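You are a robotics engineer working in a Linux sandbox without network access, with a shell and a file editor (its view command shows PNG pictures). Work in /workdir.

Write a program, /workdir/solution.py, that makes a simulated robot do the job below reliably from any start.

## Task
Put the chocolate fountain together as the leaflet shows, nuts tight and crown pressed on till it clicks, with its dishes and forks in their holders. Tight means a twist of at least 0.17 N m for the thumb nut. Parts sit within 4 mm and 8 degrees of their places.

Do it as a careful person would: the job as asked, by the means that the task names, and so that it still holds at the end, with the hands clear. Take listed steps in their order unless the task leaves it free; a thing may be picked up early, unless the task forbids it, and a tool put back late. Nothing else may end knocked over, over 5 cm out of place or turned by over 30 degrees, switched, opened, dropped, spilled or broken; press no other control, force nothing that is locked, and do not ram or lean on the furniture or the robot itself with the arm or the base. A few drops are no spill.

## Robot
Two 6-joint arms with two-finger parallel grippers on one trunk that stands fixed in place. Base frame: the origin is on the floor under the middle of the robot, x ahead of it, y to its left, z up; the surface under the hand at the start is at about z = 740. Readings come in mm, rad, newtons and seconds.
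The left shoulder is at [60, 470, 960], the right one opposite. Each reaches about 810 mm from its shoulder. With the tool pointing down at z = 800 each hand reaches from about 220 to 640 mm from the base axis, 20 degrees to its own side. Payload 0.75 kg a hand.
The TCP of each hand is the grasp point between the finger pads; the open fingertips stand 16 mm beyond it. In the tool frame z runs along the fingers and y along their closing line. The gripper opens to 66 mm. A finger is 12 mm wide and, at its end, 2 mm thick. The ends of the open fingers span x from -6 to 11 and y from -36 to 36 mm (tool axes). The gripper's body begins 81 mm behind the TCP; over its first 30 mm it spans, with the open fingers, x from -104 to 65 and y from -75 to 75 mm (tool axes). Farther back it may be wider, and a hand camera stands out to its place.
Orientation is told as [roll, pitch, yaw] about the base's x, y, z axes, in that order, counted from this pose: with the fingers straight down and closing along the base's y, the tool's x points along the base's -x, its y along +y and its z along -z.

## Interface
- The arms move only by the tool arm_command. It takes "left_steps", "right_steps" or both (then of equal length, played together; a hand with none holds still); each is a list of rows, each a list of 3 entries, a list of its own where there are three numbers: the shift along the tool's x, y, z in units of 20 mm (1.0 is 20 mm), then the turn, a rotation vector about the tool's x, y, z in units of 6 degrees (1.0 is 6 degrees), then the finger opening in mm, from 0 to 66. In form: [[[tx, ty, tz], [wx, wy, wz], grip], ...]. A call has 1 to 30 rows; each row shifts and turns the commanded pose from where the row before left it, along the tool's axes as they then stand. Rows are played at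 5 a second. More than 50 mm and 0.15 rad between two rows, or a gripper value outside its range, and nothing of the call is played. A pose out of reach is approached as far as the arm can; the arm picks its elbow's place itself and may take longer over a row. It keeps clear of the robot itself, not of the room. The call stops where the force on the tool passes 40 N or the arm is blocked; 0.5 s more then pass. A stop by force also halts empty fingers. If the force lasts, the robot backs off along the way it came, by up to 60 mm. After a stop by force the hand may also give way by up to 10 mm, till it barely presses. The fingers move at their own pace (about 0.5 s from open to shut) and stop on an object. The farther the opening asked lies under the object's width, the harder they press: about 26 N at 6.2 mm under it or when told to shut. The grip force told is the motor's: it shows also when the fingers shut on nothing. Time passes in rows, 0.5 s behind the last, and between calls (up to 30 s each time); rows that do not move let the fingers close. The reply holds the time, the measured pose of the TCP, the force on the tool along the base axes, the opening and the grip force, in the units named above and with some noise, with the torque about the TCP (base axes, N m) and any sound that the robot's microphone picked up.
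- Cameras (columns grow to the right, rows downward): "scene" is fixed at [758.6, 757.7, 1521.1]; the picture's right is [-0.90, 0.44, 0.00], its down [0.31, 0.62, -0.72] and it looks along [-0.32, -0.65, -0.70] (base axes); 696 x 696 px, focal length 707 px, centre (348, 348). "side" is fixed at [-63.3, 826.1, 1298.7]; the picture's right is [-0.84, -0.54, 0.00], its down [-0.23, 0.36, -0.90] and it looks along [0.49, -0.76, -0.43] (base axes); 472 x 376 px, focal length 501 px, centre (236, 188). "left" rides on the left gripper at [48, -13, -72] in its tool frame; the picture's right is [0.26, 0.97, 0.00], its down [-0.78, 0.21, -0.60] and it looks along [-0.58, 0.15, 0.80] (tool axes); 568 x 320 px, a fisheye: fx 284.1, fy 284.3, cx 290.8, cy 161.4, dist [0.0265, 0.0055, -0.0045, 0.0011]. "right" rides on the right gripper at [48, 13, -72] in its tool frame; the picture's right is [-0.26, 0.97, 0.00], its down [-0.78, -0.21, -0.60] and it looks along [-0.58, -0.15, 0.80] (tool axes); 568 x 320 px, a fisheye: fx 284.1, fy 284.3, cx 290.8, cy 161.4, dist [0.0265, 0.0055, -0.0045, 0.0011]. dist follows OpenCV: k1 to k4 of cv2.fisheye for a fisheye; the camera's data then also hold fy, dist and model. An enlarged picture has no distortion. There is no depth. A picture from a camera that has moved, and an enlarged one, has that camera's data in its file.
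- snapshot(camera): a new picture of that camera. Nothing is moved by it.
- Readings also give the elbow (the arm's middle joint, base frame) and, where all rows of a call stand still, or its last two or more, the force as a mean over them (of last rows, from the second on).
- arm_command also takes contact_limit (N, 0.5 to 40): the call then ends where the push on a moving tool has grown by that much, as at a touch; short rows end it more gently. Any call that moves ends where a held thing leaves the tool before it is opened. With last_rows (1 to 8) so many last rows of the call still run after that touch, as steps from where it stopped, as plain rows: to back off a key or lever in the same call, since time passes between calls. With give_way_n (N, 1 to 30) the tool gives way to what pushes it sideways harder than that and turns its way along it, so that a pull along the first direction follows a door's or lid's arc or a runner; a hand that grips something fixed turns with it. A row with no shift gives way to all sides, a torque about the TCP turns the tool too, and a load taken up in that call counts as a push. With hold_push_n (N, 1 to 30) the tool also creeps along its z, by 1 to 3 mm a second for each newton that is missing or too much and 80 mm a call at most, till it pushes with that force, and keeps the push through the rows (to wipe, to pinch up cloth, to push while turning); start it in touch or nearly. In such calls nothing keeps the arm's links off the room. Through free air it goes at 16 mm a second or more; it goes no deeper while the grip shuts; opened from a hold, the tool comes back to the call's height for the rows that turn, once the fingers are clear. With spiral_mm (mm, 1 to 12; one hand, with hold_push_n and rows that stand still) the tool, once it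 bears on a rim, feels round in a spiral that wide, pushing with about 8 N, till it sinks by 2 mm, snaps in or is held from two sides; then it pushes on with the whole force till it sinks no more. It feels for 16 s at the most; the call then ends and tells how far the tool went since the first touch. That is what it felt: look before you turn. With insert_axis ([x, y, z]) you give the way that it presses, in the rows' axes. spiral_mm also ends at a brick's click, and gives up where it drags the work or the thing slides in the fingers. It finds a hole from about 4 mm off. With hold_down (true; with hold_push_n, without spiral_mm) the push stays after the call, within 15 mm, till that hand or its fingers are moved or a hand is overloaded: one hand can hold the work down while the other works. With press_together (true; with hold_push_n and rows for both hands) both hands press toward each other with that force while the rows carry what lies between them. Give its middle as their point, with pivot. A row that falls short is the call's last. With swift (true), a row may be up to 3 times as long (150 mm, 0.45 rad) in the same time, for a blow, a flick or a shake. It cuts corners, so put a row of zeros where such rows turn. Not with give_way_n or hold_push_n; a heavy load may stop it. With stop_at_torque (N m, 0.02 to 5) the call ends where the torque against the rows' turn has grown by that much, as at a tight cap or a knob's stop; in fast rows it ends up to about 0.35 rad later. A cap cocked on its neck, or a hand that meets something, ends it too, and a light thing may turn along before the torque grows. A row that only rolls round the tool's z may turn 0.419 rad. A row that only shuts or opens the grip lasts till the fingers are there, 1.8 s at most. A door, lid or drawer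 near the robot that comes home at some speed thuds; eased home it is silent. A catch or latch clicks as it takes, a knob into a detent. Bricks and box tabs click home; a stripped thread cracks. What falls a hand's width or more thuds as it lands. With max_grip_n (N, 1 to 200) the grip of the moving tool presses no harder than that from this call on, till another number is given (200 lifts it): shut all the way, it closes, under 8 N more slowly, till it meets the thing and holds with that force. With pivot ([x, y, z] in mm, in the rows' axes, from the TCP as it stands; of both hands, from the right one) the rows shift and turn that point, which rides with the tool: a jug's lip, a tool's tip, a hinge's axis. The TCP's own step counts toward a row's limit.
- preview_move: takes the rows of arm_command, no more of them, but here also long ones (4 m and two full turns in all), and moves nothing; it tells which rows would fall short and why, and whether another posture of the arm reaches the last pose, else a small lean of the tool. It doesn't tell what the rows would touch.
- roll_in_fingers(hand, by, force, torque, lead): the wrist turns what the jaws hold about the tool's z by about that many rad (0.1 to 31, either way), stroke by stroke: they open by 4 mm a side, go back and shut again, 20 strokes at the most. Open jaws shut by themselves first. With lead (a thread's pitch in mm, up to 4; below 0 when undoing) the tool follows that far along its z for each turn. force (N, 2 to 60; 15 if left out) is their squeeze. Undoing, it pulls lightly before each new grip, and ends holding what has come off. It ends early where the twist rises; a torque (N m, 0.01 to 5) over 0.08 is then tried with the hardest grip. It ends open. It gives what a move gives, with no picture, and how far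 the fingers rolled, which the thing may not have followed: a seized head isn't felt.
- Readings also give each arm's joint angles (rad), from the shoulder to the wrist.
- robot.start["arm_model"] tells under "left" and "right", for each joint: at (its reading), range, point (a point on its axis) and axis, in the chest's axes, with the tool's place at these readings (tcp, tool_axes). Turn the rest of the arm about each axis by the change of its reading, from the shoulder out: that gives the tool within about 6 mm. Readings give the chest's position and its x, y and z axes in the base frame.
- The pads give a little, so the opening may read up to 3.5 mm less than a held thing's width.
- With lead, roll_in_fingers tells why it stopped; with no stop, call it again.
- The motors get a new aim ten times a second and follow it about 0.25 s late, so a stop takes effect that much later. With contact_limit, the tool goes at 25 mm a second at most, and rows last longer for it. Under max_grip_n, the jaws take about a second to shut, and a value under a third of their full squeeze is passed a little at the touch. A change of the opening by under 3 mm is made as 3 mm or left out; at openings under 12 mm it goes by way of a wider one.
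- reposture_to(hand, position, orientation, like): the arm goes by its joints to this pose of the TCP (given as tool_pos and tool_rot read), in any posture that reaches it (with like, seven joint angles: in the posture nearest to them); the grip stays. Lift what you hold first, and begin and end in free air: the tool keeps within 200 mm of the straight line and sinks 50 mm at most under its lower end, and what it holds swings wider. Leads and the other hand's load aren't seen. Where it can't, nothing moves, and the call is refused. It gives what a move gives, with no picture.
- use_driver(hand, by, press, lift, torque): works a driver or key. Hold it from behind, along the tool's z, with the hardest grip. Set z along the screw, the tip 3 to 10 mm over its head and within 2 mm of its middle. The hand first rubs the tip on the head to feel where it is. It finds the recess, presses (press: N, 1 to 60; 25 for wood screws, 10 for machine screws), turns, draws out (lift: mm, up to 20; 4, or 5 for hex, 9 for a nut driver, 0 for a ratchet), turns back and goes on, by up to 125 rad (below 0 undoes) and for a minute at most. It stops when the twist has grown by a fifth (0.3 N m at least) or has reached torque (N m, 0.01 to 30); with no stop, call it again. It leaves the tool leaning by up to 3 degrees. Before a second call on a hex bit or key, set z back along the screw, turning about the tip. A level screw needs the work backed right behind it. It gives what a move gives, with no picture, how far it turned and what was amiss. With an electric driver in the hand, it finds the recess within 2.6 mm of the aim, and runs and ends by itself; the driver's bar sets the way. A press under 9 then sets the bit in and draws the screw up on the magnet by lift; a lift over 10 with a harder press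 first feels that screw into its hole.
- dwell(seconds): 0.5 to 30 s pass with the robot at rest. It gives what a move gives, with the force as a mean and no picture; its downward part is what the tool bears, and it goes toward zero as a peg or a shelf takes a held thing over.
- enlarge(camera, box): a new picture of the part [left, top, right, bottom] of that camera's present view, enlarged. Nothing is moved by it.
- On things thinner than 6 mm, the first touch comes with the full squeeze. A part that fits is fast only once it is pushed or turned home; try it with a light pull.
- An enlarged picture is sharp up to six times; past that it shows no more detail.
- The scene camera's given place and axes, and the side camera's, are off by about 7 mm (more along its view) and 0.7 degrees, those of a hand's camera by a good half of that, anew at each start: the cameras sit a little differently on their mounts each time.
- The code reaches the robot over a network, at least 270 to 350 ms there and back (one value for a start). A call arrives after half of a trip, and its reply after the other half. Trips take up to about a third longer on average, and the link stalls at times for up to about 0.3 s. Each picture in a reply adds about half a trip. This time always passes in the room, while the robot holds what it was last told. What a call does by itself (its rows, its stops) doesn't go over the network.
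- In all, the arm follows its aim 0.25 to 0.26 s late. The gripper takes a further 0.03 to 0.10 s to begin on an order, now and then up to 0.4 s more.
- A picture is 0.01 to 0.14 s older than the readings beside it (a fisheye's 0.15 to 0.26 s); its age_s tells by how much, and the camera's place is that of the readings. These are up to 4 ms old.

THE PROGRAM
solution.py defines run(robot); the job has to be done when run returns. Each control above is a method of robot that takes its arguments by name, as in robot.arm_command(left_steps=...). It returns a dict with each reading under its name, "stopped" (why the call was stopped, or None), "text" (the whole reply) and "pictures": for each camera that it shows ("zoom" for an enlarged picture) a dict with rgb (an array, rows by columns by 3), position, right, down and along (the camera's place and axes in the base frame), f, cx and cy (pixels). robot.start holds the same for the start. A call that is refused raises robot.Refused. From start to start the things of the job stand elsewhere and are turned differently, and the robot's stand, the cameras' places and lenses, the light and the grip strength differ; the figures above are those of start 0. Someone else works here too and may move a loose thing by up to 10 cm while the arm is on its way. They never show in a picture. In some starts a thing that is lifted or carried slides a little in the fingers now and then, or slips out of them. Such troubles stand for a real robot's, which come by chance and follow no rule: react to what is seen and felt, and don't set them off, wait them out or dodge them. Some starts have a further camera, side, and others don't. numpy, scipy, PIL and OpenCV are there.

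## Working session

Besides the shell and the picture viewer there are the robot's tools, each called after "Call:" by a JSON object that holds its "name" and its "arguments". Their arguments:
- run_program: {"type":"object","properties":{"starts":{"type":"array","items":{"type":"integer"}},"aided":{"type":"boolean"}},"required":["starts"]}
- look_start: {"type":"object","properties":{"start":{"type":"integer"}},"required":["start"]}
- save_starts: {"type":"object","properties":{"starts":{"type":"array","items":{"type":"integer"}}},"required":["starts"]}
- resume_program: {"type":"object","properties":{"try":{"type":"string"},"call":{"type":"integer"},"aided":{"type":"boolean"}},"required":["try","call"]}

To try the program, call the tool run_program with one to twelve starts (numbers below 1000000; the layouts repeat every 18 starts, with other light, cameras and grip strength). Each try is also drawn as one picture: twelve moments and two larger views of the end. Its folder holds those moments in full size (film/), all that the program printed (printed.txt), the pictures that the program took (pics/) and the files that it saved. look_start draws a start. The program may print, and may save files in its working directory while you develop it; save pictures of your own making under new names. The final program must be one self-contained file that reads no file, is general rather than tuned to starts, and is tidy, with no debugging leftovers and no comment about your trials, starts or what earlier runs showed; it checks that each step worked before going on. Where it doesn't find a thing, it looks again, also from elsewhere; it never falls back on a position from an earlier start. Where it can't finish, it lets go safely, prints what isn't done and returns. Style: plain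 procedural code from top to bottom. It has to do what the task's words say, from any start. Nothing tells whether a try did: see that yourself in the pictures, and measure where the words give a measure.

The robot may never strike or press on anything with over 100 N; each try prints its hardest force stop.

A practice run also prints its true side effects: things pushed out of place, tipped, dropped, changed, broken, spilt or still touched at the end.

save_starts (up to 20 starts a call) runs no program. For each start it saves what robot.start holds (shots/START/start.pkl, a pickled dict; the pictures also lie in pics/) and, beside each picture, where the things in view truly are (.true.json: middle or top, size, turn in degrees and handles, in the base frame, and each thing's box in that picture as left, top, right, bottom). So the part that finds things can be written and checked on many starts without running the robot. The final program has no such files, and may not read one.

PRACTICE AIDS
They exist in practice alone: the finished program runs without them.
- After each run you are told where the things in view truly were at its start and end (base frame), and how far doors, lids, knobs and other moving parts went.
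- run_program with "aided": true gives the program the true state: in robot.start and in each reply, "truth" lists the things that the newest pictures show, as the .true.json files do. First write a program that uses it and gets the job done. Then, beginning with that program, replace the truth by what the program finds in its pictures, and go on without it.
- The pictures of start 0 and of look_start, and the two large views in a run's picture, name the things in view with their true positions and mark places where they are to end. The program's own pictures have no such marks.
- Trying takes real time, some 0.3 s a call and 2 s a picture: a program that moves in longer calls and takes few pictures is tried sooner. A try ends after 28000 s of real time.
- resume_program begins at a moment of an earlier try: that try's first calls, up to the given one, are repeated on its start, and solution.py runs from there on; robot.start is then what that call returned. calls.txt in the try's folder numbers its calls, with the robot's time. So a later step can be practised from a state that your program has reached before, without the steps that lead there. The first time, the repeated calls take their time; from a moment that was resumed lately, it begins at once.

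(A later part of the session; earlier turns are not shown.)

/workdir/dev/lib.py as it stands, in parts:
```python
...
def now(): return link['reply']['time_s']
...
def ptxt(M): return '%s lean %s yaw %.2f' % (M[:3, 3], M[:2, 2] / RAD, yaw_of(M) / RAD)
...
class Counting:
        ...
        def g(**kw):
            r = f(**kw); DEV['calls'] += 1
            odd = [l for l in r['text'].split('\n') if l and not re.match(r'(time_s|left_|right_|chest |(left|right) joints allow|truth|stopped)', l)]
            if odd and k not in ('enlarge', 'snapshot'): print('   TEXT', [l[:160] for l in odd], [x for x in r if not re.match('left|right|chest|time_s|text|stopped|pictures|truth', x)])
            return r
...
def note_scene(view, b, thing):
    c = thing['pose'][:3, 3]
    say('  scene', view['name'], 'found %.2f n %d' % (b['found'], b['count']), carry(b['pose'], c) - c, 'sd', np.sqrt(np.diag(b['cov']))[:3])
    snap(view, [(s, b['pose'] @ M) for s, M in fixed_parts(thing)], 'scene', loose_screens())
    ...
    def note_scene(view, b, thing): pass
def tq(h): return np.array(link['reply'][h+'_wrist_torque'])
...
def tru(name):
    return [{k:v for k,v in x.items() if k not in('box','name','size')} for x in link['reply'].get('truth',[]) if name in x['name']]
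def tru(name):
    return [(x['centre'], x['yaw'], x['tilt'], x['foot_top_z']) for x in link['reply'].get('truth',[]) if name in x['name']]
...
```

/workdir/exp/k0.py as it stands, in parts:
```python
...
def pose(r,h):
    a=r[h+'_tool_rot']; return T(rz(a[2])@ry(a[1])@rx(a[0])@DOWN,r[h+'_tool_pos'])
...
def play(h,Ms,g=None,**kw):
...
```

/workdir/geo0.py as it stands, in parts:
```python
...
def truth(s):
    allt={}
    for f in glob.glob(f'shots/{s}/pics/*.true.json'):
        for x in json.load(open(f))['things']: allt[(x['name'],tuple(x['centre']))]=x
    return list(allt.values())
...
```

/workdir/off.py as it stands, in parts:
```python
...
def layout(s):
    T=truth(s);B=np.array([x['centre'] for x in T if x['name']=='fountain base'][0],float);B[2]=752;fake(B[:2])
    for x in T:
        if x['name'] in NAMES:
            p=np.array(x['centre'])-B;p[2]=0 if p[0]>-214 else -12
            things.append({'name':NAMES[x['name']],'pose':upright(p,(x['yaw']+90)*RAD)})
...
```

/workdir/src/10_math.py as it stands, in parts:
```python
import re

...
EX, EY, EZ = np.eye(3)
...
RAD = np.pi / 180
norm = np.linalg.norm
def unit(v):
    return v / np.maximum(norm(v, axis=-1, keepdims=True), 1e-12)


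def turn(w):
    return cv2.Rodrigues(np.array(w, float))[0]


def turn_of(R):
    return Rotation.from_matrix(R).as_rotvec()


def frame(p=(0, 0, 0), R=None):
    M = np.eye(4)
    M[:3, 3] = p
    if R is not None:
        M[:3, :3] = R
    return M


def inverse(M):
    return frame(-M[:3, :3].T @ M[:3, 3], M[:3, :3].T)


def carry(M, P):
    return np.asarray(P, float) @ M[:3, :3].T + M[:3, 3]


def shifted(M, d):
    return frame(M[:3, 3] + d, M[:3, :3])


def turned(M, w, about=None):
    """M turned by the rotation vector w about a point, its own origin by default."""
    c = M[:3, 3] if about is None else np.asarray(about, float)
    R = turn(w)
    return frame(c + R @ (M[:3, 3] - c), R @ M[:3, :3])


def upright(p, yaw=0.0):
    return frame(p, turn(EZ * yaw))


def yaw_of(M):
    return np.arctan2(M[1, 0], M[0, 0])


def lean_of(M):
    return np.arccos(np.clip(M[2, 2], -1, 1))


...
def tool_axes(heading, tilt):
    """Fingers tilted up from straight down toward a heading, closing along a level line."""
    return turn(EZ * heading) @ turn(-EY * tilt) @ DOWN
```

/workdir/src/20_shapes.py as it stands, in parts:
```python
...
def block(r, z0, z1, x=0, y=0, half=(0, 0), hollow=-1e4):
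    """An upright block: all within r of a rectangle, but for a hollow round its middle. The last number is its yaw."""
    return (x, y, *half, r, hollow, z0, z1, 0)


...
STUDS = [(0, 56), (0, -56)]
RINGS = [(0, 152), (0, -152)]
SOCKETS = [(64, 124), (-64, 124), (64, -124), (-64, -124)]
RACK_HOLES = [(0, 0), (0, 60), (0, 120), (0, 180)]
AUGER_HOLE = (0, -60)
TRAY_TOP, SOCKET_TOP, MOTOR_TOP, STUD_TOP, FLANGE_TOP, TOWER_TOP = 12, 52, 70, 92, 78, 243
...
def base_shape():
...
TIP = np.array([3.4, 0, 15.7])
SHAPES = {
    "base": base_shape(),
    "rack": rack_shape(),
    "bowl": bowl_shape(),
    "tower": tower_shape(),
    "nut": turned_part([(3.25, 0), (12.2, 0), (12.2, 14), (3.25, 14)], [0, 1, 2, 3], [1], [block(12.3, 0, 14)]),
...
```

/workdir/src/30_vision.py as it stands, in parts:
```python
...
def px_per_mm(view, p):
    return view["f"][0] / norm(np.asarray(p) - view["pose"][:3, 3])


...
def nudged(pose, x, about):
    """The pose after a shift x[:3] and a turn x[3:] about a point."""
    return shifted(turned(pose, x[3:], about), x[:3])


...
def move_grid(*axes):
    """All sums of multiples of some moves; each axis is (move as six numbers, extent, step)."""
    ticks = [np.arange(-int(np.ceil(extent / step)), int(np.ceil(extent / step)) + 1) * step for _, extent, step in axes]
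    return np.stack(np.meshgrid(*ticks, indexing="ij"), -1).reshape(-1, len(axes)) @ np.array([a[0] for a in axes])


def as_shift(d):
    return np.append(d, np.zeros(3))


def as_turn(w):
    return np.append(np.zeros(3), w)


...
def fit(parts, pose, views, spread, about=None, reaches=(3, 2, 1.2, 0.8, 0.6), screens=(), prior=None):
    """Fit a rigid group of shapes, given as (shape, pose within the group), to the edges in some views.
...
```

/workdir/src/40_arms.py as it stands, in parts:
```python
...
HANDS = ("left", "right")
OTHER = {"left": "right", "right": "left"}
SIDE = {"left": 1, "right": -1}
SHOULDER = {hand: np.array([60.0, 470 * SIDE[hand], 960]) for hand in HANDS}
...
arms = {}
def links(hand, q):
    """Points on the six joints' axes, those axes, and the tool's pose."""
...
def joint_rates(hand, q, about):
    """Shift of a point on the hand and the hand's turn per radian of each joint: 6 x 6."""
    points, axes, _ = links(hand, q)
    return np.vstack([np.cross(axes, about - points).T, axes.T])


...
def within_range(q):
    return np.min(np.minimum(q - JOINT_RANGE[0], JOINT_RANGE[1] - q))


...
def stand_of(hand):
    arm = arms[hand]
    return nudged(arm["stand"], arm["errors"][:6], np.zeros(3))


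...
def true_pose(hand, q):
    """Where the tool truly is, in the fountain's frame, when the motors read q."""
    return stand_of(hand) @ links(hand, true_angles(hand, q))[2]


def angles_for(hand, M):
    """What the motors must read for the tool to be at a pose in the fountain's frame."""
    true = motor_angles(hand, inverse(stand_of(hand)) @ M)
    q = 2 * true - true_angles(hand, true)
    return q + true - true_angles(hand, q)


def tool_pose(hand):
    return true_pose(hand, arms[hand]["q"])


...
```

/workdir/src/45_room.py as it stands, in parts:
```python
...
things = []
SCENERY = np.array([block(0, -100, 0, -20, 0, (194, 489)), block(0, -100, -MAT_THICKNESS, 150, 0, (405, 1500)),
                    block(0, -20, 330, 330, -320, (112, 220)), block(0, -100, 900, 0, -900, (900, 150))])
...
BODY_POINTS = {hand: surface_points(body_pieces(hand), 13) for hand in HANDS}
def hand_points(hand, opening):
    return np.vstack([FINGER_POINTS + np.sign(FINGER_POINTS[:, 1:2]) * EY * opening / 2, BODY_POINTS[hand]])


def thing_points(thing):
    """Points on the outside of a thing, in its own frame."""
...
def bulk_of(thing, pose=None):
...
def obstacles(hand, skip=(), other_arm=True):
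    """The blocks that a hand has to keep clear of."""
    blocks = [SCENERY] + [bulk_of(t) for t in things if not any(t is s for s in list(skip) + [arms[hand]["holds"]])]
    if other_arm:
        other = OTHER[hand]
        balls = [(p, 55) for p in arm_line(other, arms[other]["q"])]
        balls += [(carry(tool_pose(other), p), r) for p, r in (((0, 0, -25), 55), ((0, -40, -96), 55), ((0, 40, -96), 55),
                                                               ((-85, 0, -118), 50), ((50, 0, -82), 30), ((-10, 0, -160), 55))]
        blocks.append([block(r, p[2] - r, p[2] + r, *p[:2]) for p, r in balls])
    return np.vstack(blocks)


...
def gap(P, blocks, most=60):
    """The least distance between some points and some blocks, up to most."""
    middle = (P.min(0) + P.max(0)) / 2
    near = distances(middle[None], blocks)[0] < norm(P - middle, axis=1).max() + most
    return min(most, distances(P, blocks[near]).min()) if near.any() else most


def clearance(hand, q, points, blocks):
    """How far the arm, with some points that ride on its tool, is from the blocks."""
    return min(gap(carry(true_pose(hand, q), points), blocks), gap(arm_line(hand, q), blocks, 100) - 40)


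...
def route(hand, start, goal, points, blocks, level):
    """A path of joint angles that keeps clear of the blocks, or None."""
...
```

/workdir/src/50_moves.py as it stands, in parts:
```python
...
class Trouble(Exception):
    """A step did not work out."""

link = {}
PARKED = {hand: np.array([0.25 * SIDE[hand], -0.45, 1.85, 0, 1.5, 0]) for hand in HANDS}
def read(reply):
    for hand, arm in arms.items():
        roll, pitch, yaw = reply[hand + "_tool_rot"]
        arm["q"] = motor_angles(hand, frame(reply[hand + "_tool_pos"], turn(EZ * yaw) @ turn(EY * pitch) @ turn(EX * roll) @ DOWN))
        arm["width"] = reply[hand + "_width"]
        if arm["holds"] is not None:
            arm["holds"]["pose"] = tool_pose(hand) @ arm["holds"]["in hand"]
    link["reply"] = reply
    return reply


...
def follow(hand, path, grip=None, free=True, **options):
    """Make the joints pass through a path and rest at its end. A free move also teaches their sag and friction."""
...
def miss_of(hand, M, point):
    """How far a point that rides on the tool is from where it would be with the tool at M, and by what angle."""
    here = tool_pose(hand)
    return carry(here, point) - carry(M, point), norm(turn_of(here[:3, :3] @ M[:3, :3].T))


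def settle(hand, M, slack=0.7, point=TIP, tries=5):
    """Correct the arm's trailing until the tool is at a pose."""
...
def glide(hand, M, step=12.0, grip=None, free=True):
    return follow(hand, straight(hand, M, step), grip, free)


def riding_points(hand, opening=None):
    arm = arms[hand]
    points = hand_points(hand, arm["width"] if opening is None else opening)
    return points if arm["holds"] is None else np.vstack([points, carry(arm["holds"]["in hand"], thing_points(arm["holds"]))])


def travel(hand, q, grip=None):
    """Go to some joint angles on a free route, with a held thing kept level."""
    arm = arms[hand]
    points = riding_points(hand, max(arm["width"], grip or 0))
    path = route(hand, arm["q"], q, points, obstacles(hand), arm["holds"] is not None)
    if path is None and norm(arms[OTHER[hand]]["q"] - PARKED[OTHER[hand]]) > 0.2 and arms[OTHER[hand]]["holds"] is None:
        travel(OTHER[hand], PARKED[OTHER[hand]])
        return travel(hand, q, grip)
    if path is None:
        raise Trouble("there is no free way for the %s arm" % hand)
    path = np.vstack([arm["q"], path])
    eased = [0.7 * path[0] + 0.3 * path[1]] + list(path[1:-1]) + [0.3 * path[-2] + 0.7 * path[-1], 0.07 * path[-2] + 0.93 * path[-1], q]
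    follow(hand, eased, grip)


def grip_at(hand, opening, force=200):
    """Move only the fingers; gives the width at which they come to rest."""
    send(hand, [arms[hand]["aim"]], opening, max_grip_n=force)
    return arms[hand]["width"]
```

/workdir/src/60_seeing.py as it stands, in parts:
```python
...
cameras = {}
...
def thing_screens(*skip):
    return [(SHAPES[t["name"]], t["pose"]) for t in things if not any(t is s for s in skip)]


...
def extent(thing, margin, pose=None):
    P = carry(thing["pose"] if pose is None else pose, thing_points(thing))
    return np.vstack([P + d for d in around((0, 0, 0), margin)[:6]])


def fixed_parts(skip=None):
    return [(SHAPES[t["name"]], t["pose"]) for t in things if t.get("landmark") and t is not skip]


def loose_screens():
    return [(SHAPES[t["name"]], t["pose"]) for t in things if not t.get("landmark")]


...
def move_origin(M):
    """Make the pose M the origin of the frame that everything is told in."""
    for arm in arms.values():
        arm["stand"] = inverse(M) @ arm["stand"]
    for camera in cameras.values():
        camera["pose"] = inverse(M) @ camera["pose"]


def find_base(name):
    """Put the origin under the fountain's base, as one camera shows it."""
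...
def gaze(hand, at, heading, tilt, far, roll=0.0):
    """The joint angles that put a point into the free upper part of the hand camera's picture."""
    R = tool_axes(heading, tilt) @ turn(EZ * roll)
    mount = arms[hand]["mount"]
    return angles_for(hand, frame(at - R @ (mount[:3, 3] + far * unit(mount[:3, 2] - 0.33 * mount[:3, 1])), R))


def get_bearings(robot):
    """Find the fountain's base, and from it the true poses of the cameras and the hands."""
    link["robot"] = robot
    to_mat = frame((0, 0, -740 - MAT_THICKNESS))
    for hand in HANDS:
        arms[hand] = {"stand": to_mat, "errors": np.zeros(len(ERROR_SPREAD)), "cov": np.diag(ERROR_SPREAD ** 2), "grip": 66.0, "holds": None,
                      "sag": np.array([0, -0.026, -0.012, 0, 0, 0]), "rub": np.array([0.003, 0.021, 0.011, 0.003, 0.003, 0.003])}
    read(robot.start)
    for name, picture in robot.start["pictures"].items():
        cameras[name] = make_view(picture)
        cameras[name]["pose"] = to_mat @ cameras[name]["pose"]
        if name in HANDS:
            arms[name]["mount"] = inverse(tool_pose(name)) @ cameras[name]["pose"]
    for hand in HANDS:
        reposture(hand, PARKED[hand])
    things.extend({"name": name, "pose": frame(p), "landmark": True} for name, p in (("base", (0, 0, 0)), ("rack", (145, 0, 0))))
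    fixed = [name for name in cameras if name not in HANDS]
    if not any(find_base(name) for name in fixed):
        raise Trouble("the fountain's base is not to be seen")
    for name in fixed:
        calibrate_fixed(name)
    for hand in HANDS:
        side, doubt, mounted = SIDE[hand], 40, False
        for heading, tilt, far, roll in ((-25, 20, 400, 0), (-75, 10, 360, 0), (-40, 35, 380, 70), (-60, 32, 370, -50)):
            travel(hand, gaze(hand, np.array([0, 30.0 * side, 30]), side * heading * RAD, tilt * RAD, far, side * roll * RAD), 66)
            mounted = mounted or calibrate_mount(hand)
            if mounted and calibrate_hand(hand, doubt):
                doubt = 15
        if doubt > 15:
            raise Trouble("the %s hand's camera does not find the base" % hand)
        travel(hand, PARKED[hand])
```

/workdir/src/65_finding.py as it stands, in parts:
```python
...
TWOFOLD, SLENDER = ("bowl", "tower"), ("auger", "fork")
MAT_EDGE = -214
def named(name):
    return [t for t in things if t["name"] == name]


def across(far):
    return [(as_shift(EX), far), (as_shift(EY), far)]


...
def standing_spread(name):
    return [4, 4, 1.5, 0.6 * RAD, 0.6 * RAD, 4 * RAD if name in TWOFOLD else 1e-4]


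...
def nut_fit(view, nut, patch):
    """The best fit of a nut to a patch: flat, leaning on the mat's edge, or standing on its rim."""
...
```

```bash
cd /workdir && cp -r src src_ctx3 && python3 - <<'E'
def sub(f,a,b,n=1):
    s=open(f).read();assert s.count(a)>=1,(f,a);open(f,'w').write(s.replace(a,b) if n==0 else s.replace(a,b,n))
sub('src/45_room.py','''    blocks = [SCENERY] + [bulk_of(t)''','''    platform = [block(0, -100, 85, stand_of(hand)[0, 3] - 40, 0, (200, 900))]
    blocks = [SCENERY, platform] + [bulk_of(t)''')
sub('src/50_moves.py','''    link["reply"] = reply
''','''    link["reply"] = reply
    link["heard"] += str(reply.get("heard", ""))
''')
sub('src/50_moves.py','link = {}','link = {"heard": ""}')
s=open('src/50_moves.py').read()
a=s.index('def travel');b=s.index('def grip_at')
s=s[:a]+'''def travel(hand, q, grip=None):
    """Go to some joint angles on a free route, with a held thing kept level and the other arm out of the way."""
    arm = arms[hand]
    if q is not PARKED[hand]:
        park(OTHER[hand])
    points, blocks = riding_points(hand, max(arm["width"], grip or 0)), obstacles(hand)
    path = route(hand, arm["q"], q, points, blocks, arm["holds"] is not None) if clearance(hand, q, points, blocks) > 0 else None
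    if path is None:
        raise Trouble("there is no free way for the %s arm" % hand)
    path = np.vstack([arm["q"], path])
    eased = [0.7 * path[0] + 0.3 * path[1]] + list(path[1:-1]) + [0.3 * path[-2] + 0.7 * path[-1], 0.07 * path[-2] + 0.93 * path[-1], q]
    follow(hand, eased, grip)
    if norm(miss_of(hand, true_pose(hand, q), TIP)[0]) > 20:
        raise Trouble("the %s arm did not get to its goal" % hand)


def park(hand):
    if norm(arms[hand]["q"] - PARKED[hand]) > 0.2:
        travel(hand, PARKED[hand])


'''+s[b:]
open('src/50_moves.py','w').write(s)
sub('src/60_seeing.py','''        travel(hand, PARKED[hand])
''','''    park("right")
''')
sub('src/60_seeing.py','''    for camera in cameras.values():
        camera["pose"] = inverse(M) @ camera["pose"]
''','''    for item in list(cameras.values()) + [t for t in things if t["name"] != "base" and not t.get("done")]:
        item["pose"] = inverse(M) @ item["pose"]
''')
sub('src/60_seeing.py','''    things.extend({"name": name, "pose": frame(p), "landmark": True} for name, p in (("base", (0, 0, 0)), ("rack", (145, 0, 0))))
    fixed = [name for name in cameras if name not in HANDS]
    if not any(find_base(name) for name in fixed):
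        raise Trouble("the fountain's base is not to be seen")
''','''    fixed = [name for name in cameras if name not in HANDS]
    if not any(find_base(name) for name in fixed):
        raise Trouble("the fountain's base is not to be seen")
    things.extend({"name": name, "pose": frame(p), "landmark": True} for name, p in (("base", (0, 0, 0)), ("rack", RACK)))
    things.extend({"name": "fork" if hole in RACK_HOLES else "auger", "pose": frame(RACK + (*hole, 0))} for hole in RACK_HOLES + [AUGER_HOLE])
''')
sub('src/20_shapes.py','''RACK_HOLES = [''','''RACK = np.array([145, 0, 0])
RACK_HOLES = [''')
sub('src/60_seeing.py','''def get_bearings(robot):''','''def fixed_views(points):
    views = [look(name, points) for name in cameras if cameras[name].get("known")]
    return [view for view in views if view is not None]


def follow_base():
    """Keep the origin under the fountain's base, which may have been pushed a little."""
    base = named("base")[0]
    views = fixed_views(extent(base, 15))
    best = fit([(base_shape(), np.eye(4))], np.eye(4), views, [3, 3, 0.01, 1e-4, 1e-4, 2 * RAD], reaches=(6, 4, 3, 2, 1.2, 0.8),
               screens=thing_screens(base))
    say("BASE", best["found"], best["count"], ptxt(best["pose"]))
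    if best["found"] > 0.4:
        move_origin(best["pose"])


def get_bearings(robot):''')
sub('src/60_seeing.py','fit([(base_shape(), np.eye(4))]','fit([(SHAPES["base"], np.eye(4))]')
E
cat > src/70_grasps.py <<'E'


# ---------------------------------------------------------------- choosing a grasp

PAD, CORNER, BITE = np.array([3.4, 0, 8.0]), np.array([8.04, 0, 15.7]), np.array([3.4, 0, 11.5])
YAWS = np.arange(24) * 15 * RAD
STAND_OFF, RISE, CRAMPED = 70, 50, 100


def pinch(tilt, low, aside=0.0):
    """The tool's pose in a thing's frame: the pads on its axis, or aside of it, and the fingertips down to a height."""
    R = tool_axes(0, tilt * RAD)
    return frame(np.append(EY[:2] * aside - (R @ PAD)[:2], low - (R @ CORNER)[2]), R)


def kind(width, opening, grasps):
    return {"width": width, "opening": opening, "grasps": grasps}


KINDS = {
    "bowl": kind(2.7, 26, [pinch(tilt, 22.5, side * 93.7) for tilt in (0, 15, 30) for side in (1, -1)]),
    "tower": kind(26.9, 60, [pinch(tilt, 143) for tilt in (35, 45, 55, 25)]),
    "nut": kind(24.4, 36, [pinch(34, 5.5)]),
    "auger": kind(12.7, 40, [pinch(tilt, 174) for tilt in (70, 65, 75, 60)]),
    "large tier": kind(45, 66, [pinch(tilt, 23.5) for tilt in (55, 58, 52)]),
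    "medium tier": kind(39, 62, [pinch(tilt, 23.5) for tilt in (50, 55, 45)]),
    "small tier": kind(34, 58, [pinch(tilt, 23.5) for tilt in (50, 55, 45)]),
    "crown": kind(38.5, 62, [pinch(tilt, 15) for tilt in (50, 55, 45)]),
    "dish": kind(51, 66, [pinch(tilt, 15) for tilt in (0, 15, 30)]),
    "fork": kind(11.7, 36, [pinch(tilt, 130) for tilt in (45, 55, 35, 65)]),
}


def backed(M, by):
    return M @ frame((0, 0, -by))


def awkwardness(hand, M, rise, opening, blocks, body_blocks):
    """A cost of a tool pose with the way in along the fingers and the way up; infinite where a joint or the room runs out."""
    poses = [M, backed(M, STAND_OFF / 2), backed(M, STAND_OFF), shifted(M, EZ * rise / 2), shifted(M, EZ * rise)]
    angles = [angles_for(hand, pose) for pose in poses]
    margin = min(within_range(q) for q in angles)
    if margin < -0.06:
        return np.inf
    points = hand_points(hand, opening)
    room = min(min(clearance(hand, q, points, blocks), gap(carry(pose, BODY_POINTS[hand]), body_blocks)) for q, pose in zip(angles, poses))
    if room < -1.5:
        return np.inf
    cost = 3 * np.exp(-margin / 0.15) + 4 * np.exp(-room / 8) + 0.25 * abs(angles[0][3]) + 0.15 * abs(angles[0][5])
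    return cost + CRAMPED * (margin < 0 or room < 1.5)


def costs_round(hand, thing, pose, grasp, rise, opening):
    """The cost of a grasp of a thing at a pose, for each turn about the vertical."""
    blocks, own = obstacles(hand, [thing], other_arm=False), bulk_of(thing, pose)
    middle = carry(pose, SHAPES[thing["name"]]["middle"])
    return np.array([awkwardness(hand, turned(pose @ grasp, EZ * yaw, middle), rise, opening, blocks, own) for yaw in YAWS])


def plan_carry(hand, thing, goal, descent):
    """The easiest way for a hand to take an upright thing to a goal: its cost, the grasp and the goal."""
    spec, best = KINDS[thing["name"]], (CRAMPED, None, goal)
    for rank, grasp in enumerate(spec["grasps"]):
        take = costs_round(hand, thing, thing["pose"], grasp, RISE, spec["opening"]) + 0.12 * rank
        if take.min() >= best[0]:
            continue
        leave = costs_round(hand, thing, goal, grasp, descent, release_opening(thing))
        costs = take + (np.minimum(leave, np.roll(leave, 12)) if thing["name"] in TWOFOLD else leave.min())
        if costs.min() < best[0]:
            best = (costs.min(), upright((0, 0, 0), YAWS[costs.argmin()]) @ grasp, goal)
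    return best


def release_opening(thing):
    return min(KINDS[thing["name"]]["width"] + (7 if thing["name"] == "nut" else 15), 66)


def plan_righting(hand, nut, goal):
    """The easiest way to take a tipped nut across its rim and set it down so that it falls flat, upper face up."""
    middle, axis = carry(nut["pose"], SHAPES["nut"]["middle"]), nut["pose"][:3, 2]
    axis = axis * np.sign(axis @ [-0.3, 0, 1])
    lean, best = np.arccos(axis[2]), (CRAMPED, None, goal)
    left = max(lean - 58 * RAD, 0)
    down = turned(nut["pose"], unit(np.cross(axis, EZ)) * (lean - left), middle)
    down = shifted(down, goal[:3, 3] + EZ * (8 * np.cos(left) + 13.2 * np.sin(left)) - middle)
    blocks = obstacles(hand, [nut], other_arm=False)
    for way, tilt, out in itertools.product((1, -1), (28, 15), (0, 3)):
        R = tool_axes(np.arctan2(-way * axis[1], -way * axis[0]), way * tilt * RAD)
        M = frame(middle + out * axis - R @ BITE, R)
        cost = awkwardness(hand, M, RISE, KINDS["nut"]["opening"], blocks, bulk_of(nut))
        if cost < best[0]:
            cost += costs_round(hand, nut, down, inverse(nut["pose"]) @ M, RISE, release_opening(nut)).min()
            best = min(best, (cost, inverse(nut["pose"]) @ M, down), key=lambda plan: plan[0])
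    return best


def is_tipped(thing):
    return lean_of(thing["pose"]) > 15 * RAD


def free_spots(thing):
    """Poses where a thing could be parked: for a fork the empty sockets, else the free places on the mat between the arms."""
    blocks = np.vstack([bulk_of(t) for t in things if t is not thing])
    if thing["name"] in SLENDER:
        spots = [frame((*p, TRAY_TOP)) for p in SOCKETS if thing["name"] == "fork"]
        return [M for M in spots if all(norm((t["pose"] - M)[:2, 3]) > 15 for t in named("fork"))]
    blocks[:, 5], rated = -1e4, []
    for p in move_grid((EX, 180, 20), (EY, 420, 30)):
        P = carry(upright(p, yaw_of(thing["pose"])), thing_points(thing))
        room = gap(P, blocks, 70)
        if room > 22 and P[:, 0].min() > MAT_EDGE + 18:
            rated.append((norm(p - [-160, 0, 0]) - 4 * room, p))
    spots = []
    for _, p in sorted(rated, key=lambda r: r[0]):
        if len(spots) < 10 and all(norm(p - M[:3, 3]) > 45 for M in spots):
            spots.append(upright(p, yaw_of(thing["pose"])))
    return spots


def plan_direct(candidates, goal, descent):
    """The cost, grasp, goal, hand and thing of the easiest way to get one of some things to a goal."""
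    plans = [(*plan_carry(hand, thing, goal, descent), hand, thing) for thing in candidates if not is_tipped(thing) for hand in HANDS]
    return min(plans + [(CRAMPED,)], key=lambda plan: plan[0])


def plan_relay(candidates, goal, descent):
    """The like for a first move to a spot from where a hand can take the thing on to the goal."""
    plans = [(CRAMPED,)]
    for thing in candidates:
        for spot in free_spots(thing):
            if norm((spot - goal)[:3, 3]) < 15 or len(plans) > 4:
                continue
            pose, thing["pose"] = thing["pose"], spot
            onward = plan_direct([thing], goal, descent)[0]
            thing["pose"] = pose
            for hand in HANDS if onward < CRAMPED else ():
                cost, *way = plan_righting(hand, thing, spot) if is_tipped(thing) else plan_carry(hand, thing, spot, RISE)
                plans += [(cost + onward, *way, hand, thing)] * (cost < CRAMPED)
    return min(plans, key=lambda plan: plan[0])
E
cat > src/80_handling.py <<'E'


# ---------------------------------------------------------------- taking hold

def forget(thing):
    things[:] = [t for t in things if t is not thing]


def accept(thing, best):
    """Take a fit as a thing's pose; a thing that was not found is forgotten, to be looked for anew."""
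    if best is None or best["found"] < 0.5 or best["count"] < 15:
        if thing["name"] not in SLENDER:
            forget(thing)
        raise Trouble("the %s is not where it was" % thing["name"])
    thing["pose"] = best["pose"]


def find_lean(thing):
    """Find from the fixed cameras how a slender thing leans in its hole."""
    start, spread = frame(thing["pose"][:3, 3]), [1, 1, 0.7, 2 * RAD, 2 * RAD, 1e-4]
    views = fixed_views(extent(thing, 20))
    fits = [seek(view, thing, start, [(as_turn(e), 7 * RAD) for e in (EX, EY)], spread, 1.0, start[:3, 3]) for view in views]
    for v, f in zip(views, fits): note("lean", thing, v, f)
    good = [f for f in fits if f["found"] > 0.55 and f["count"] > 10]
    if good:
        thing["pose"] = max(good, key=lambda f: f["found"] * np.sqrt(f["count"]))["pose"]


def look_from_above(thing):
    """Find with the nearer hand's camera how a bowl or a tower is turned, or how a nut lies."""
    name, middle = thing["name"], carry(thing["pose"], SHAPES[thing["name"]]["middle"])
    hand = "left" if carry(inverse(stand_of("left")), middle)[1] > 0 else "right"
    out = middle - carry(stand_of(hand), SHOULDER[hand])
    for far in (170, 230, 290) if name == "nut" else (290, 340):
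        q = gaze(hand, middle, np.arctan2(out[1], out[0]), np.clip(norm(out[:2]) / 7 - 60, -15, 30) * RAD, far)
        if clearance(hand, q, hand_points(hand, 66), obstacles(hand, other_arm=False)) > 25:
            break
    travel(hand, q, 66)
    view = look(hand, extent(thing, 20))
    if name == "nut":
        fits = [nut_fit(view, thing, patch) for patch in grey_patches(view, thing)]
        best = min(fits, key=lambda f: norm(carry(f["pose"], SHAPES[name]["middle"]) - middle), default=None)
    else:
        best = seek(view, thing, thing["pose"], across(12), standing_spread(name), shape=dict(SHAPES[name], lines=[]))
        best = seek(view, thing, best_yaw(view, thing, best["pose"]), across(2), standing_spread(name), tries=1)
    if best: note("above", thing, view, best)
    accept(thing, best)


def look_closely(hand, thing, doubt):
    """Find a thing anew with the camera of a hand that is about to take it."""
    view, name = look(hand, extent(thing, doubt)), thing["name"]
    if name in SLENDER:
        best = seek(view, thing, thing["pose"], [(as_shift(tool_pose(hand)[:3, 1]), doubt)], [1, 1, 1.5, 0.7 * RAD, 0.7 * RAD, 1e-4], 1.0)
    elif is_tipped(thing):
        best = seek(view, thing, thing["pose"], across(doubt), [3, 3, 1.5] + [4 * RAD] * 3)
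    else:
        best = seek(view, thing, thing["pose"], across(doubt) + [(as_turn(EZ), 6 * RAD)] * (name in TWOFOLD), standing_spread(name))
    note("close", thing, view, best)
    accept(thing, best)


def grip_spread(tool, slide, pivot):
    """How a held thing may sit between the pads: it slides and pivots in their plane, and hardly moves otherwise."""
    axes = np.kron(np.eye(2), tool[:3, :3])
    return axes @ np.diag(np.array([slide, 0.6, slide, 2 * RAD, pivot, 2 * RAD]) ** 2) @ axes.T


def is_holding(hand):
    return arms[hand]["width"] > KINDS[arms[hand]["holds"]["name"]]["width"] - 6


def find_in_hand(hand):
    """Find how the held thing sits between the fingers now."""
    thing, tool = arms[hand]["holds"], tool_pose(hand)
    view, fits = look(hand, extent(thing, 10)), []
    for slide, pivot in ((4, 10 * RAD), (12, 24 * RAD)):
        axes = [(as_shift(tool[:3, 0]), slide), (as_shift(tool[:3, 2]), slide), (as_turn(tool[:3, 1]), pivot)]
        if thing["name"] == "bowl":
            axes[0] = (as_turn(tool[:3, 0]), 6 * RAD)
        fits.append(seek(view, thing, thing["pose"], axes, grip_spread(tool, 2, 4 * RAD), 2 + slide // 12, carry(tool, PAD)))
        note("held", thing, view, fits[-1])
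        if fits[-1]["found"] > 0.65:
            break
    best = max(fits, key=lambda f: f["found"] + 0.05 * (f is fits[0]))
    if best["found"] < 0.35 or not is_holding(hand):
        raise Trouble("the %s is not seen in the %s hand" % (thing["name"], hand))
    thing["pose"], thing["in hand"] = best["pose"], inverse(tool) @ best["pose"]


def take(hand, thing, grasp):
    """Close in on a thing while looking at it, grip it and lift it."""
    spec = KINDS[thing["name"]]
    travel(hand, angles_for(hand, backed(thing["pose"] @ grasp, STAND_OFF)), spec["opening"])
    look_closely(hand, thing, 12)
    glide(hand, backed(thing["pose"] @ grasp, 24))
    look_closely(hand, thing, 4)
    M = thing["pose"] @ grasp
    glide(hand, backed(M, 8), 6)
    settle(hand, backed(M, 8), 1.2, tries=2)
    glide(hand, M, 4, free=False)
    width = grip_at(hand, 0)
    say('miss', miss_of(hand, M, TIP)[0], 'width', width)
    if abs(width - spec["width"] + 1) > 4.5:
        grip_at(hand, spec["opening"])
        raise Trouble("the %s hand has missed the %s" % (hand, thing["name"]))
    thing.update({"in hand": inverse(tool_pose(hand)) @ thing["pose"], "taken from": thing["pose"]})
    arms[hand]["holds"] = thing
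    glide(hand, shifted(tool_pose(hand), EZ * RISE), 6, free=False)
    find_in_hand(hand)


def let_go(hand):
    """Open the fingers and draw the hand back along them."""
    thing = arms[hand]["holds"]
    arms[hand]["holds"] = None
    grip_at(hand, release_opening(thing))
    glide(hand, backed(tool_pose(hand), STAND_OFF), 8)
E
cat > src/85_seating.py <<'E'


# ---------------------------------------------------------------- seating a held thing

def difference(pose, start, about):
    """The shift of a point and the turn about it that take one pose to another."""
    move = pose @ inverse(start)
    return np.append(carry(move, about) - about, turn_of(move[:3, :3]))


def measure(thing, goal, hands=()):
    """Refine a thing's pose against the fountain's fixed parts, in all views that show it; tells whether any did."""
    points = np.vstack([extent(thing, 25), extent(thing, 25, goal)])
    views = fixed_views(points) + [view for view in (look(hand, points) for hand in hands) if view is not None]
    about, shape, spread = thing["pose"][:3, 3], SHAPES[thing["name"]], np.repeat([2, 2 * RAD], 3)
    weight, pull = np.diag(1 / spread ** 2), np.zeros(6)
    for view in views:
        doubt = 2.5 if view["name"] in HANDS else 0.5
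        wobble = [doubt] * 3 + [doubt / 300] * 3
        reaches = np.geomspace(max(doubt, 1.2), max(0.4, 1.5 / px_per_mm(view, about)), 4)
        scene = fit(fixed_parts(thing), np.eye(4), [view], wobble, about, reaches, loose_screens())
        if scene["found"] < 0.4:
            scene.update(pose=np.eye(4), cov=np.diag(wobble) ** 2)
        note_scene(view, scene, thing)
        view["pose"] = inverse(scene["pose"]) @ view["pose"]
        view["screens"] = [(s, inverse(scene["pose"]) @ pose) for s, pose in view["screens"]]
        own = fit([(shape, np.eye(4))], thing["pose"], [view], 1.5 * spread, about, np.append(3, reaches), thing_screens(thing))
        note("measure", thing, view, own)
        if own["found"] > 0.5 and own["count"] > 15:
            trust = np.linalg.inv(own["cov"] + scene["cov"])
            weight, pull = weight + trust, pull + trust @ difference(own["pose"], thing["pose"], about)
    thing["pose"] = nudged(thing["pose"], np.linalg.solve(weight, pull), about)
    say("MEASURED", thing["name"], (thing["pose"] - goal)[:3, 3], thing["pose"][:2, 2] / RAD, pull.any())
    return pull.any()


def measure_held(hand, goal):
    thing = arms[hand]["holds"]
    if measure(thing, goal, [hand]):
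        thing["in hand"] = inverse(tool_pose(hand)) @ thing["pose"]
    else:
        find_in_hand(hand)


def tool_for(hand, pose, height=0.0):
    """The tool's pose that puts the held thing some height above a pose."""
    return shifted(pose, EZ * height) @ inverse(arms[hand]["holds"]["in hand"])


def hover(hand, goal, height, slack, tries):
    settle(hand, tool_for(hand, goal, height), slack, arms[hand]["holds"]["in hand"][:3, 3], tries)


def carry_over(hand, goal, descent):
    """Carry the held thing to above a goal; gives the goal, turned about the vertical to suit the arm."""
    thing = arms[hand]["holds"]
    for _ in range(3):
        sat = thing["in hand"]
        costs = costs_round(hand, thing, goal, inverse(sat), descent, release_opening(thing)) + 0.15 * (YAWS > 0)
        if thing["name"] in TWOFOLD:
            costs[np.arange(24) % 12 > 0] = np.inf
        if np.isinf(costs.min()):
            raise Trouble("the %s sits badly in the %s hand" % (thing["name"], hand))
        goal = turned(goal, EZ * YAWS[costs.argmin()], carry(goal, SHAPES[thing["name"]]["middle"]))
        travel(hand, angles_for(hand, tool_for(hand, goal, descent)))
        find_in_hand(hand)
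        if norm(difference(thing["in hand"], sat, PAD) * np.repeat([1, 60], 3)) < 4:
            break
    return goal


def feel_in(hand, goal, rim, play):
    """Try lightly where a held thing slips over an edge that lies rim above its goal, the likeliest place first."""
    thing = arms[hand]["holds"]
    places = move_grid((EX, 3, 0.15), (EY, 3, 0.15))
    apart = norm(places[:, None] - places, axis=2)
    belief = 1 / (1 + norm(places, axis=1) ** 2 / 0.6) ** 2.5
    for _ in range(5):
        aim = shifted(goal, places[(np.exp(-apart ** 2 / 0.5) @ belief).argmax()])
        hover(hand, aim, rim + 2.5, max(play, 0.6), 3)
        before = thing["pose"].copy()
        glide(hand, tool_for(hand, aim, rim - 7), 3, free=False)
        off = (thing["pose"] - goal)[:3, 3]
        say("peck aim", (aim - goal)[:2, 3], "hover", (before - goal)[:3, 3], "got", off, force(hand))
        if off[2] < rim - 3:
            return True
        belief *= 1 - 0.8 * np.exp(-(norm((places - off)[:, :2], axis=1) / play) ** 4)
    return False


def is_seated(thing, goal):
    off, loose = (thing["pose"] - goal)[:3, 3], thing["name"] in SLENDER
    return abs(off[2]) < 2 and norm(off[:2]) < (5 if loose else 2.8) and lean_of(thing["pose"]) < (7 if loose else 3.5) * RAD


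def seat(hand, goal, descent, rim, play):
    """Bring the held thing from above over an edge that fits it with some play, and down to its goal."""
    thing, goal = arms[hand]["holds"], carry_over(hand, goal, descent)
    for _ in range(4):
        measure_held(hand, goal)
        glide(hand, tool_for(hand, goal, rim + 5), 8)
        hover(hand, goal, rim + 5, 1.5, 1)
        measure_held(hand, goal)
        if feel_in(hand, goal, rim, play):
            for _ in range(2):
                glide(hand, tool_for(hand, goal, -3), 4, free=False)
                measure_held(hand, goal)
                if is_seated(thing, goal):
                    return goal
        glide(hand, tool_for(hand, goal, descent), 5, free=False)
        find_in_hand(hand)
    raise Trouble("the %s does not go home" % thing["name"])


def set_down(hand, spot):
    """Park the held thing on the mat or, if it is slender, in a hole."""
    thing = arms[hand]["holds"]
    if thing["name"] in SLENDER:
        seat(hand, spot, RISE + 5, 40, 2)
    else:
        spot = carry_over(hand, spot, 35)
        glide(hand, tool_for(hand, spot, 5), 6)
        hover(hand, spot, 5, 1.5, 1)
        glide(hand, tool_for(hand, spot, -1), 3, free=False)
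        thing["pose"] = upright(carry(thing["pose"], SHAPES[thing["name"]]["middle"]) * [1, 1, 0], yaw_of(thing["pose"]))
        thing["in hand"] = inverse(tool_pose(hand)) @ thing["pose"]
    let_go(hand)
E
cat > src/88_fastening.py <<'E'


# ---------------------------------------------------------------- nuts and crown

STIFFNESS = np.array([200, 260, 260, 80, 110, 15])
NUT_OPEN, NUT_SHUT, NUT_START = 31, 16, 84


def nut_grip(nut, heading):
    x, y, z = nut["pose"][:3, 3]
    return upright((x, y, 0), heading * RAD) @ pinch(34, max(z + 5, 85))


def stroke_headings(hand, nut):
    """The headings of a clockwise stroke, in the gap between the bowl's rim and the tower and within the arm's reach."""
    headings = [h for h in np.arange(23, -24, -2) - 90 * SIDE[hand] if within_range(angles_for(hand, nut_grip(nut, h))) > 0.08]
    if len(headings) < 10:
        raise Trouble("the %s hand cannot turn its nut" % hand)
    return np.linspace(headings[0], headings[-1], 7)


def stroke(hand, nut, headings, lift):
    """Open, swing back, grip the nut and swing it on; gives how far the wrist's roll then lags behind its aim."""
    arc = [angles_for(hand, shifted(nut_grip(nut, h), EZ * lift)) for h in headings]
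    path = arc[::-1] + arc[:1] + arc
    follow(hand, path, [NUT_OPEN] * (len(arc) + 1) + [NUT_SHUT] * len(arc), free=False, may_stop=True)
    return (arms[hand]["aim"] - arms[hand]["q"])[5]


def tighten(hand, nut):
    """Run a nut down its stud, stroke by stroke, until it is low and the fingers slip on it again and again."""
    headings = stroke_headings(hand, nut)
    travel(hand, angles_for(hand, backed(nut_grip(nut, headings[-1]), STAND_OFF)), NUT_OPEN)
    glide(hand, backed(nut_grip(nut, headings[-1]), 20), 8)
    lags, lift = [], 0.0
    for batch in range(22):
        view = look(hand, extent(nut, 4))
        best = seek(view, nut, nut["pose"], across(2), [1.5, 1.5, 1, 0.3 * RAD, 0.3 * RAD, 1e-4], 1.0)
        note("screw", nut, view, best)
        if best["found"] > 0.5:
            nut["pose"] = frame(best["pose"][:3, 3])
        glide(hand, nut_grip(nut, headings[-1]), 5, free=False)
        for _ in range(6):
            lags.append(stroke(hand, nut, headings, lift))
            off = miss_of(hand, nut_grip(nut, headings[-1]), CORNER)[0]
            lift = np.clip(lift - 0.4 * off[2], -4, 4)
            say('stroke', len(lags), off, 'w', arms[hand]['width'], 'lag %.1f tz %.2f' % (lags[-1] * 1000, tq(hand) @ tool_pose(hand)[:3, 2]), tq(hand), [(x[0][2], x[1]) for x in tru('nut') if x[0][2] > 800], (link['reply']['stopped'] or '')[:80])
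        grip_at(hand, NUT_OPEN)
        slipping = np.array(lags[-6:]) > np.median(lags[:18]) + 0.008
        if nut["pose"][2, 3] < FLANGE_TOP + 2 and slipping.sum() >= 4:
            glide(hand, backed(tool_pose(hand), STAND_OFF), 8)
            return
    raise Trouble("the %s nut does not get tight" % hand)


def press_home(hand, crown):
    """Press on the crown's top with shut fingers, harder and harder, until it clicks."""
    top = carry(crown["pose"], (0, 0, 46))
    out = top - carry(stand_of(hand), SHOULDER[hand])
    R = tool_axes(np.arctan2(out[1], out[0]), 42 * RAD)
    M = frame(top - R @ CORNER, R)
    grip_at(hand, 0)
    travel(hand, angles_for(hand, shifted(M, EZ * 25)))
    glide(hand, shifted(M, EZ * 6), 6)
    settle(hand, shifted(M, EZ * 6), 1, CORNER, 2)
    q = angles_for(hand, M)
    rest = q + lag(hand, q, 0)
    per_newton = -joint_rates(hand, q, carry(links(hand, q)[2], CORNER))[2] / 1000 / STIFFNESS
    for push in (0, 5, 9, 13, 17, 21, 25, 29):
        send(hand, [rest + push * per_newton] * 2)
        say('press', push, carry(tool_pose(hand), CORNER) - top, force(hand))
        if has_clicked():
            break
    send(hand, [rest + push * per_newton * share for share in (0.7, 0.35, 0)])
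    glide(hand, shifted(M, EZ * 30), 8)
    if not has_clicked():
        raise Trouble("the crown does not click")


def has_clicked():
    return "snap" in link["heard"] or "click" in link["heard"]
E
cat > src/90_job.py <<'E'


# ---------------------------------------------------------------- the job

def step(name, on, at, descent, rim, play):
    """A part's place on what carries it; it comes down from descent above, past an edge at rim with some play."""
    return {"name": name, "on": on, "at": at, "descent": descent, "rim": rim, "play": play, "thing": None, "finished": False}


STEPS = [step("bowl", "base", (0, 0, MOTOR_TOP), 35, 22, 0.55), step("tower", "base", (0, 0, MOTOR_TOP + 3), 35, 19, 0.55),
         *[step("nut", "base", (*p, NUT_START), 25, 8, 0.4) for p in STUDS], step("auger", "tower", (0, 0, 2.7), 182, 167, 1.5),
         step("large tier", "tower", (0, 0, 44.2), 158, 36, 1), step("medium tier", "tower", (0, 0, 80.2), 122, 36, 1),
         step("small tier", "tower", (0, 0, 116.2), 86, 33, 1), step("crown", "tower", (0, 0, 160.2), 42, 10, 0.6),
         *[step("dish", "base", (*p, TRAY_TOP), 30, 8, 1.2) for p in RINGS],
         *[step("fork", "base", (*SOCKETS[k], TRAY_TOP), 55, 40, 2) for k in (2, 3, 0, 1)]]


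def goal_of(step):
    return frame(carry(named(step["on"])[0]["pose"], step["at"]))


def candidates_for(step):
    """The things that could go to a step's place: any fork, but else the one that lies farthest to its side."""
    survey()
    free = [t for t in named(step["name"]) if not t.get("done")]
    if not free:
        raise Trouble("the %s is not to be found" % step["name"])
    if step["name"] != "fork":
        free = [max(free, key=lambda t: t["pose"][1, 3] * np.sign(step["at"][1]))]
    if step["name"] in TWOFOLD + ("nut",):
        look_from_above(free[0])
    return free


def put_in_place(step):
    """Fetch a part, by way of a parking spot if no hand can do it at once, and seat it."""
    goal, candidates = goal_of(step), candidates_for(step)
    for _ in range(3):
        plan = plan_direct(candidates, goal, step["descent"])
        direct = plan[0] < CRAMPED
        if not direct:
            plan = plan_relay(candidates, goal, step["descent"])
        if plan[0] >= CRAMPED:
            break
        _, grasp, spot, hand, thing = plan
        say("PLAN", step["name"], hand, "direct" if direct else "relay", "%.1f" % plan[0], thing["pose"][:3, 3], spot[:3, 3])
        if thing["name"] in SLENDER:
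            park(OTHER[hand])
            find_lean(thing)
        take(hand, thing, grasp)
        if direct:
            link["heard"] = ""
            goal = seat(hand, goal, step["descent"], step["rim"], step["play"])
            let_go(hand)
            measure(thing, goal, [hand])
            if not is_seated(thing, goal):
                raise Trouble("the %s has not stayed in its place" % thing["name"])
            thing.update(done=True, landmark=thing["name"] in TWOFOLD)
            step.update(thing=thing, hand=hand)
            return
        set_down(hand, spot)
        candidates = [thing]
    raise Trouble("no hand can bring the %s to its place" % step["name"])


def work_on(step):
    if step["thing"] is None:
        put_in_place(step)
    if step["name"] == "nut":
        hand = "left" if step["at"][1] > 0 else "right"
        tighten(hand, step["thing"])
        park(hand)
        follow_base()
        for name in TWOFOLD:
            measure(named(name)[0], named(name)[0]["pose"])
    if step["name"] == "crown" and not has_clicked():
        press_home(step["hand"], step["thing"])
    step["finished"] = True


def free_hand(hand):
    """After a mishap: put down what a hand still holds, draw it back and park it."""
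    arm = arms[hand]
    thing = arm["holds"]
    if thing is not None and not is_holding(hand):
        arm["holds"] = None
        forget(thing)
    elif thing is not None:
        spots = [frame(thing["taken from"][:3, 3])] if thing["name"] in SLENDER else free_spots(thing)
        costs = [costs_round(hand, thing, spot, inverse(thing["in hand"]), RISE, release_opening(thing)).min() for spot in spots]
        set_down(hand, spots[int(np.argmin(costs))])
    if clearance(hand, arm["q"], riding_points(hand), obstacles(hand)) < 15:
        grip_at(hand, arm["width"] + 7)
        glide(hand, backed(tool_pose(hand), 50), 8)
    park(hand)


def clear_hands():
    for hand in arms:
        for _ in range(3):
            try:
                free_hand(hand)
                break
            except Trouble as trouble:
                print("While clearing the %s hand: %s" % (hand, trouble))


def assemble():
    for step in STEPS:
        for _ in range(6):
            try:
                if not step["finished"]:
                    work_on(step)
                    checkpoint("%02d" % [s is step for s in STEPS].index(True))
                break
            except Trouble as trouble:
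                say("TROUBLE", trouble)
                clear_hands()
        else:
            return


def run(robot):
    try:
        get_bearings(robot)
        checkpoint("cal")
        assemble()
    except Trouble as trouble:
        print("Stopped:", trouble)
    clear_hands()
    undone = [step["name"] for step in STEPS if not step["finished"]]
    print("Not done: " + ", ".join(undone) if undone else "The fountain is complete.")
E
sed -i 's/^import re$/import itertools\nimport re/' src/10_math.py
cat > dry.py <<'E'
exec(open('off.py').read())
def say(*a):
    if a[0] in('PLAN','TROUBLE'): print('  ',*a)
def note(*a):pass
def checkpoint(t):pass
def force(h):return 0
CL={'min':99}
def send(hand,aims,grips=None,may_stop=False,**o):
    a=arms[hand];a['aim']=a['q']=np.array(aims[-1])
    if grips is not None: a['width']=a['grip']=float(np.ravel(grips)[-1])
    if a['holds'] is not None: a['holds']['pose']=tool_pose(hand)@a['holds']['in hand'];a['width']=KINDS[a['holds']['name']]['width']
    CL['rows']=CL.get('rows',0)+len(aims)+4
def lag(*a):return 0
def look_closely(h,t,d):CL['t']=t
def grip_at(h,o,f=200):
    arms[h]['width']=o if o else KINDS[CL['t']['name']]['width'];return arms[h]['width']
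def find_in_hand(h):pass
def find_lean(t):pass
def survey():pass
def follow_base():pass
def measure(t,g,h=()):
    if not any(arms[k]['holds'] is t for k in HANDS): t['pose']=g.copy()
    return True
def is_seated(t,g):return True
def look(*a):return None
def grey_patches(*a):return []
def seek(v,t,p,*a,**k):return {'pose':p,'found':1,'count':99}
def best_yaw(v,t,p):return p
def accept(*a):pass
def tighten(hand,nut):
    H=stroke_headings(hand,nut);travel(hand, angles_for(hand, backed(nut_grip(nut, H[-1]), STAND_OFF)), NUT_OPEN);nut['pose'][2,3]=78;print('   strokes',H[[0,-1]])
def has_clicked():
    CL['c']=not CL.get('c',True);return CL['c']
_ph=press_home
def press_home(h,c):
    global has_clicked
    k=has_clicked;has_clicked=lambda:True
    try:_ph(h,c)
    finally:has_clicked=k
for s in eval(sys.argv[1]):
    layout(s);t0=time.time();CL['rows']=0;print('start',s)
    T=truth(s);B=np.array([x['centre'] for x in T if x['name']=='fountain base'][0],float);B[2]=752
    for x in T:
        if x['name']=='thumb nut' and x['tilt']>10:
            c=np.array(x['centre'])-B;n=min(named('nut'),key=lambda t:norm(t['pose'][:2,3]-c[:2]));R=turn(-EY*x['tilt']*RAD);n['pose']=frame(c-R@[0,0,7],R)
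    for t in things:
        if t['name'] in SLENDER: t['pose']=frame(t['pose'][:3,3])
    for st in STEPS: st.update(thing=None,finished=False)
    assemble();clear_hands()
    print(' undone',[st['name'] for st in STEPS if not st['finished']],'%.0fs'%(time.time()-t0),'rows',CL['rows'])
E
python3 dry.py "[0,8]"
```

```text
start 0
   PLAN bowl left direct 1.1 [ 34. 354.   0.] [ 0.  0. 70.]
   PLAN tower left direct 1.1 [-196.  355.    0.] [ 0.  0. 73.]
   PLAN nut left direct 4.6 [-207.  215.    0.] [ 0. 56. 84.]
   strokes [ -67. -113.]Traceback (most recent call last):
  File "/workdir/dry.py", line 49, in <module>
    assemble();clear_hands()
    ~~~~~~~~^^
  File "src/90_job.py", line 113, in assemble
    work_on(step)
    ~~~~~~~^^^^^^
  File "src/90_job.py", line 68, in work_on
    put_in_place(step)
    ~~~~~~~~~~~~^^^^^^
  File "src/90_job.py", line 42, in put_in_place
    plan = plan_relay(candidates, goal, step["descent"])
  File "src/70_grasps.py", line 138, in plan_relay
    plans += [(cost + onward, *way, hand, thing)] * (cost < CRAMPED)
             ~~~~~~~~~~~~~~~~~~~~~~~~~~~~~~~~~~~~~^~~~~~~~~~~~~~~~~~
TypeError: can't multiply sequence by non-int of type 'numpy.bool'
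```

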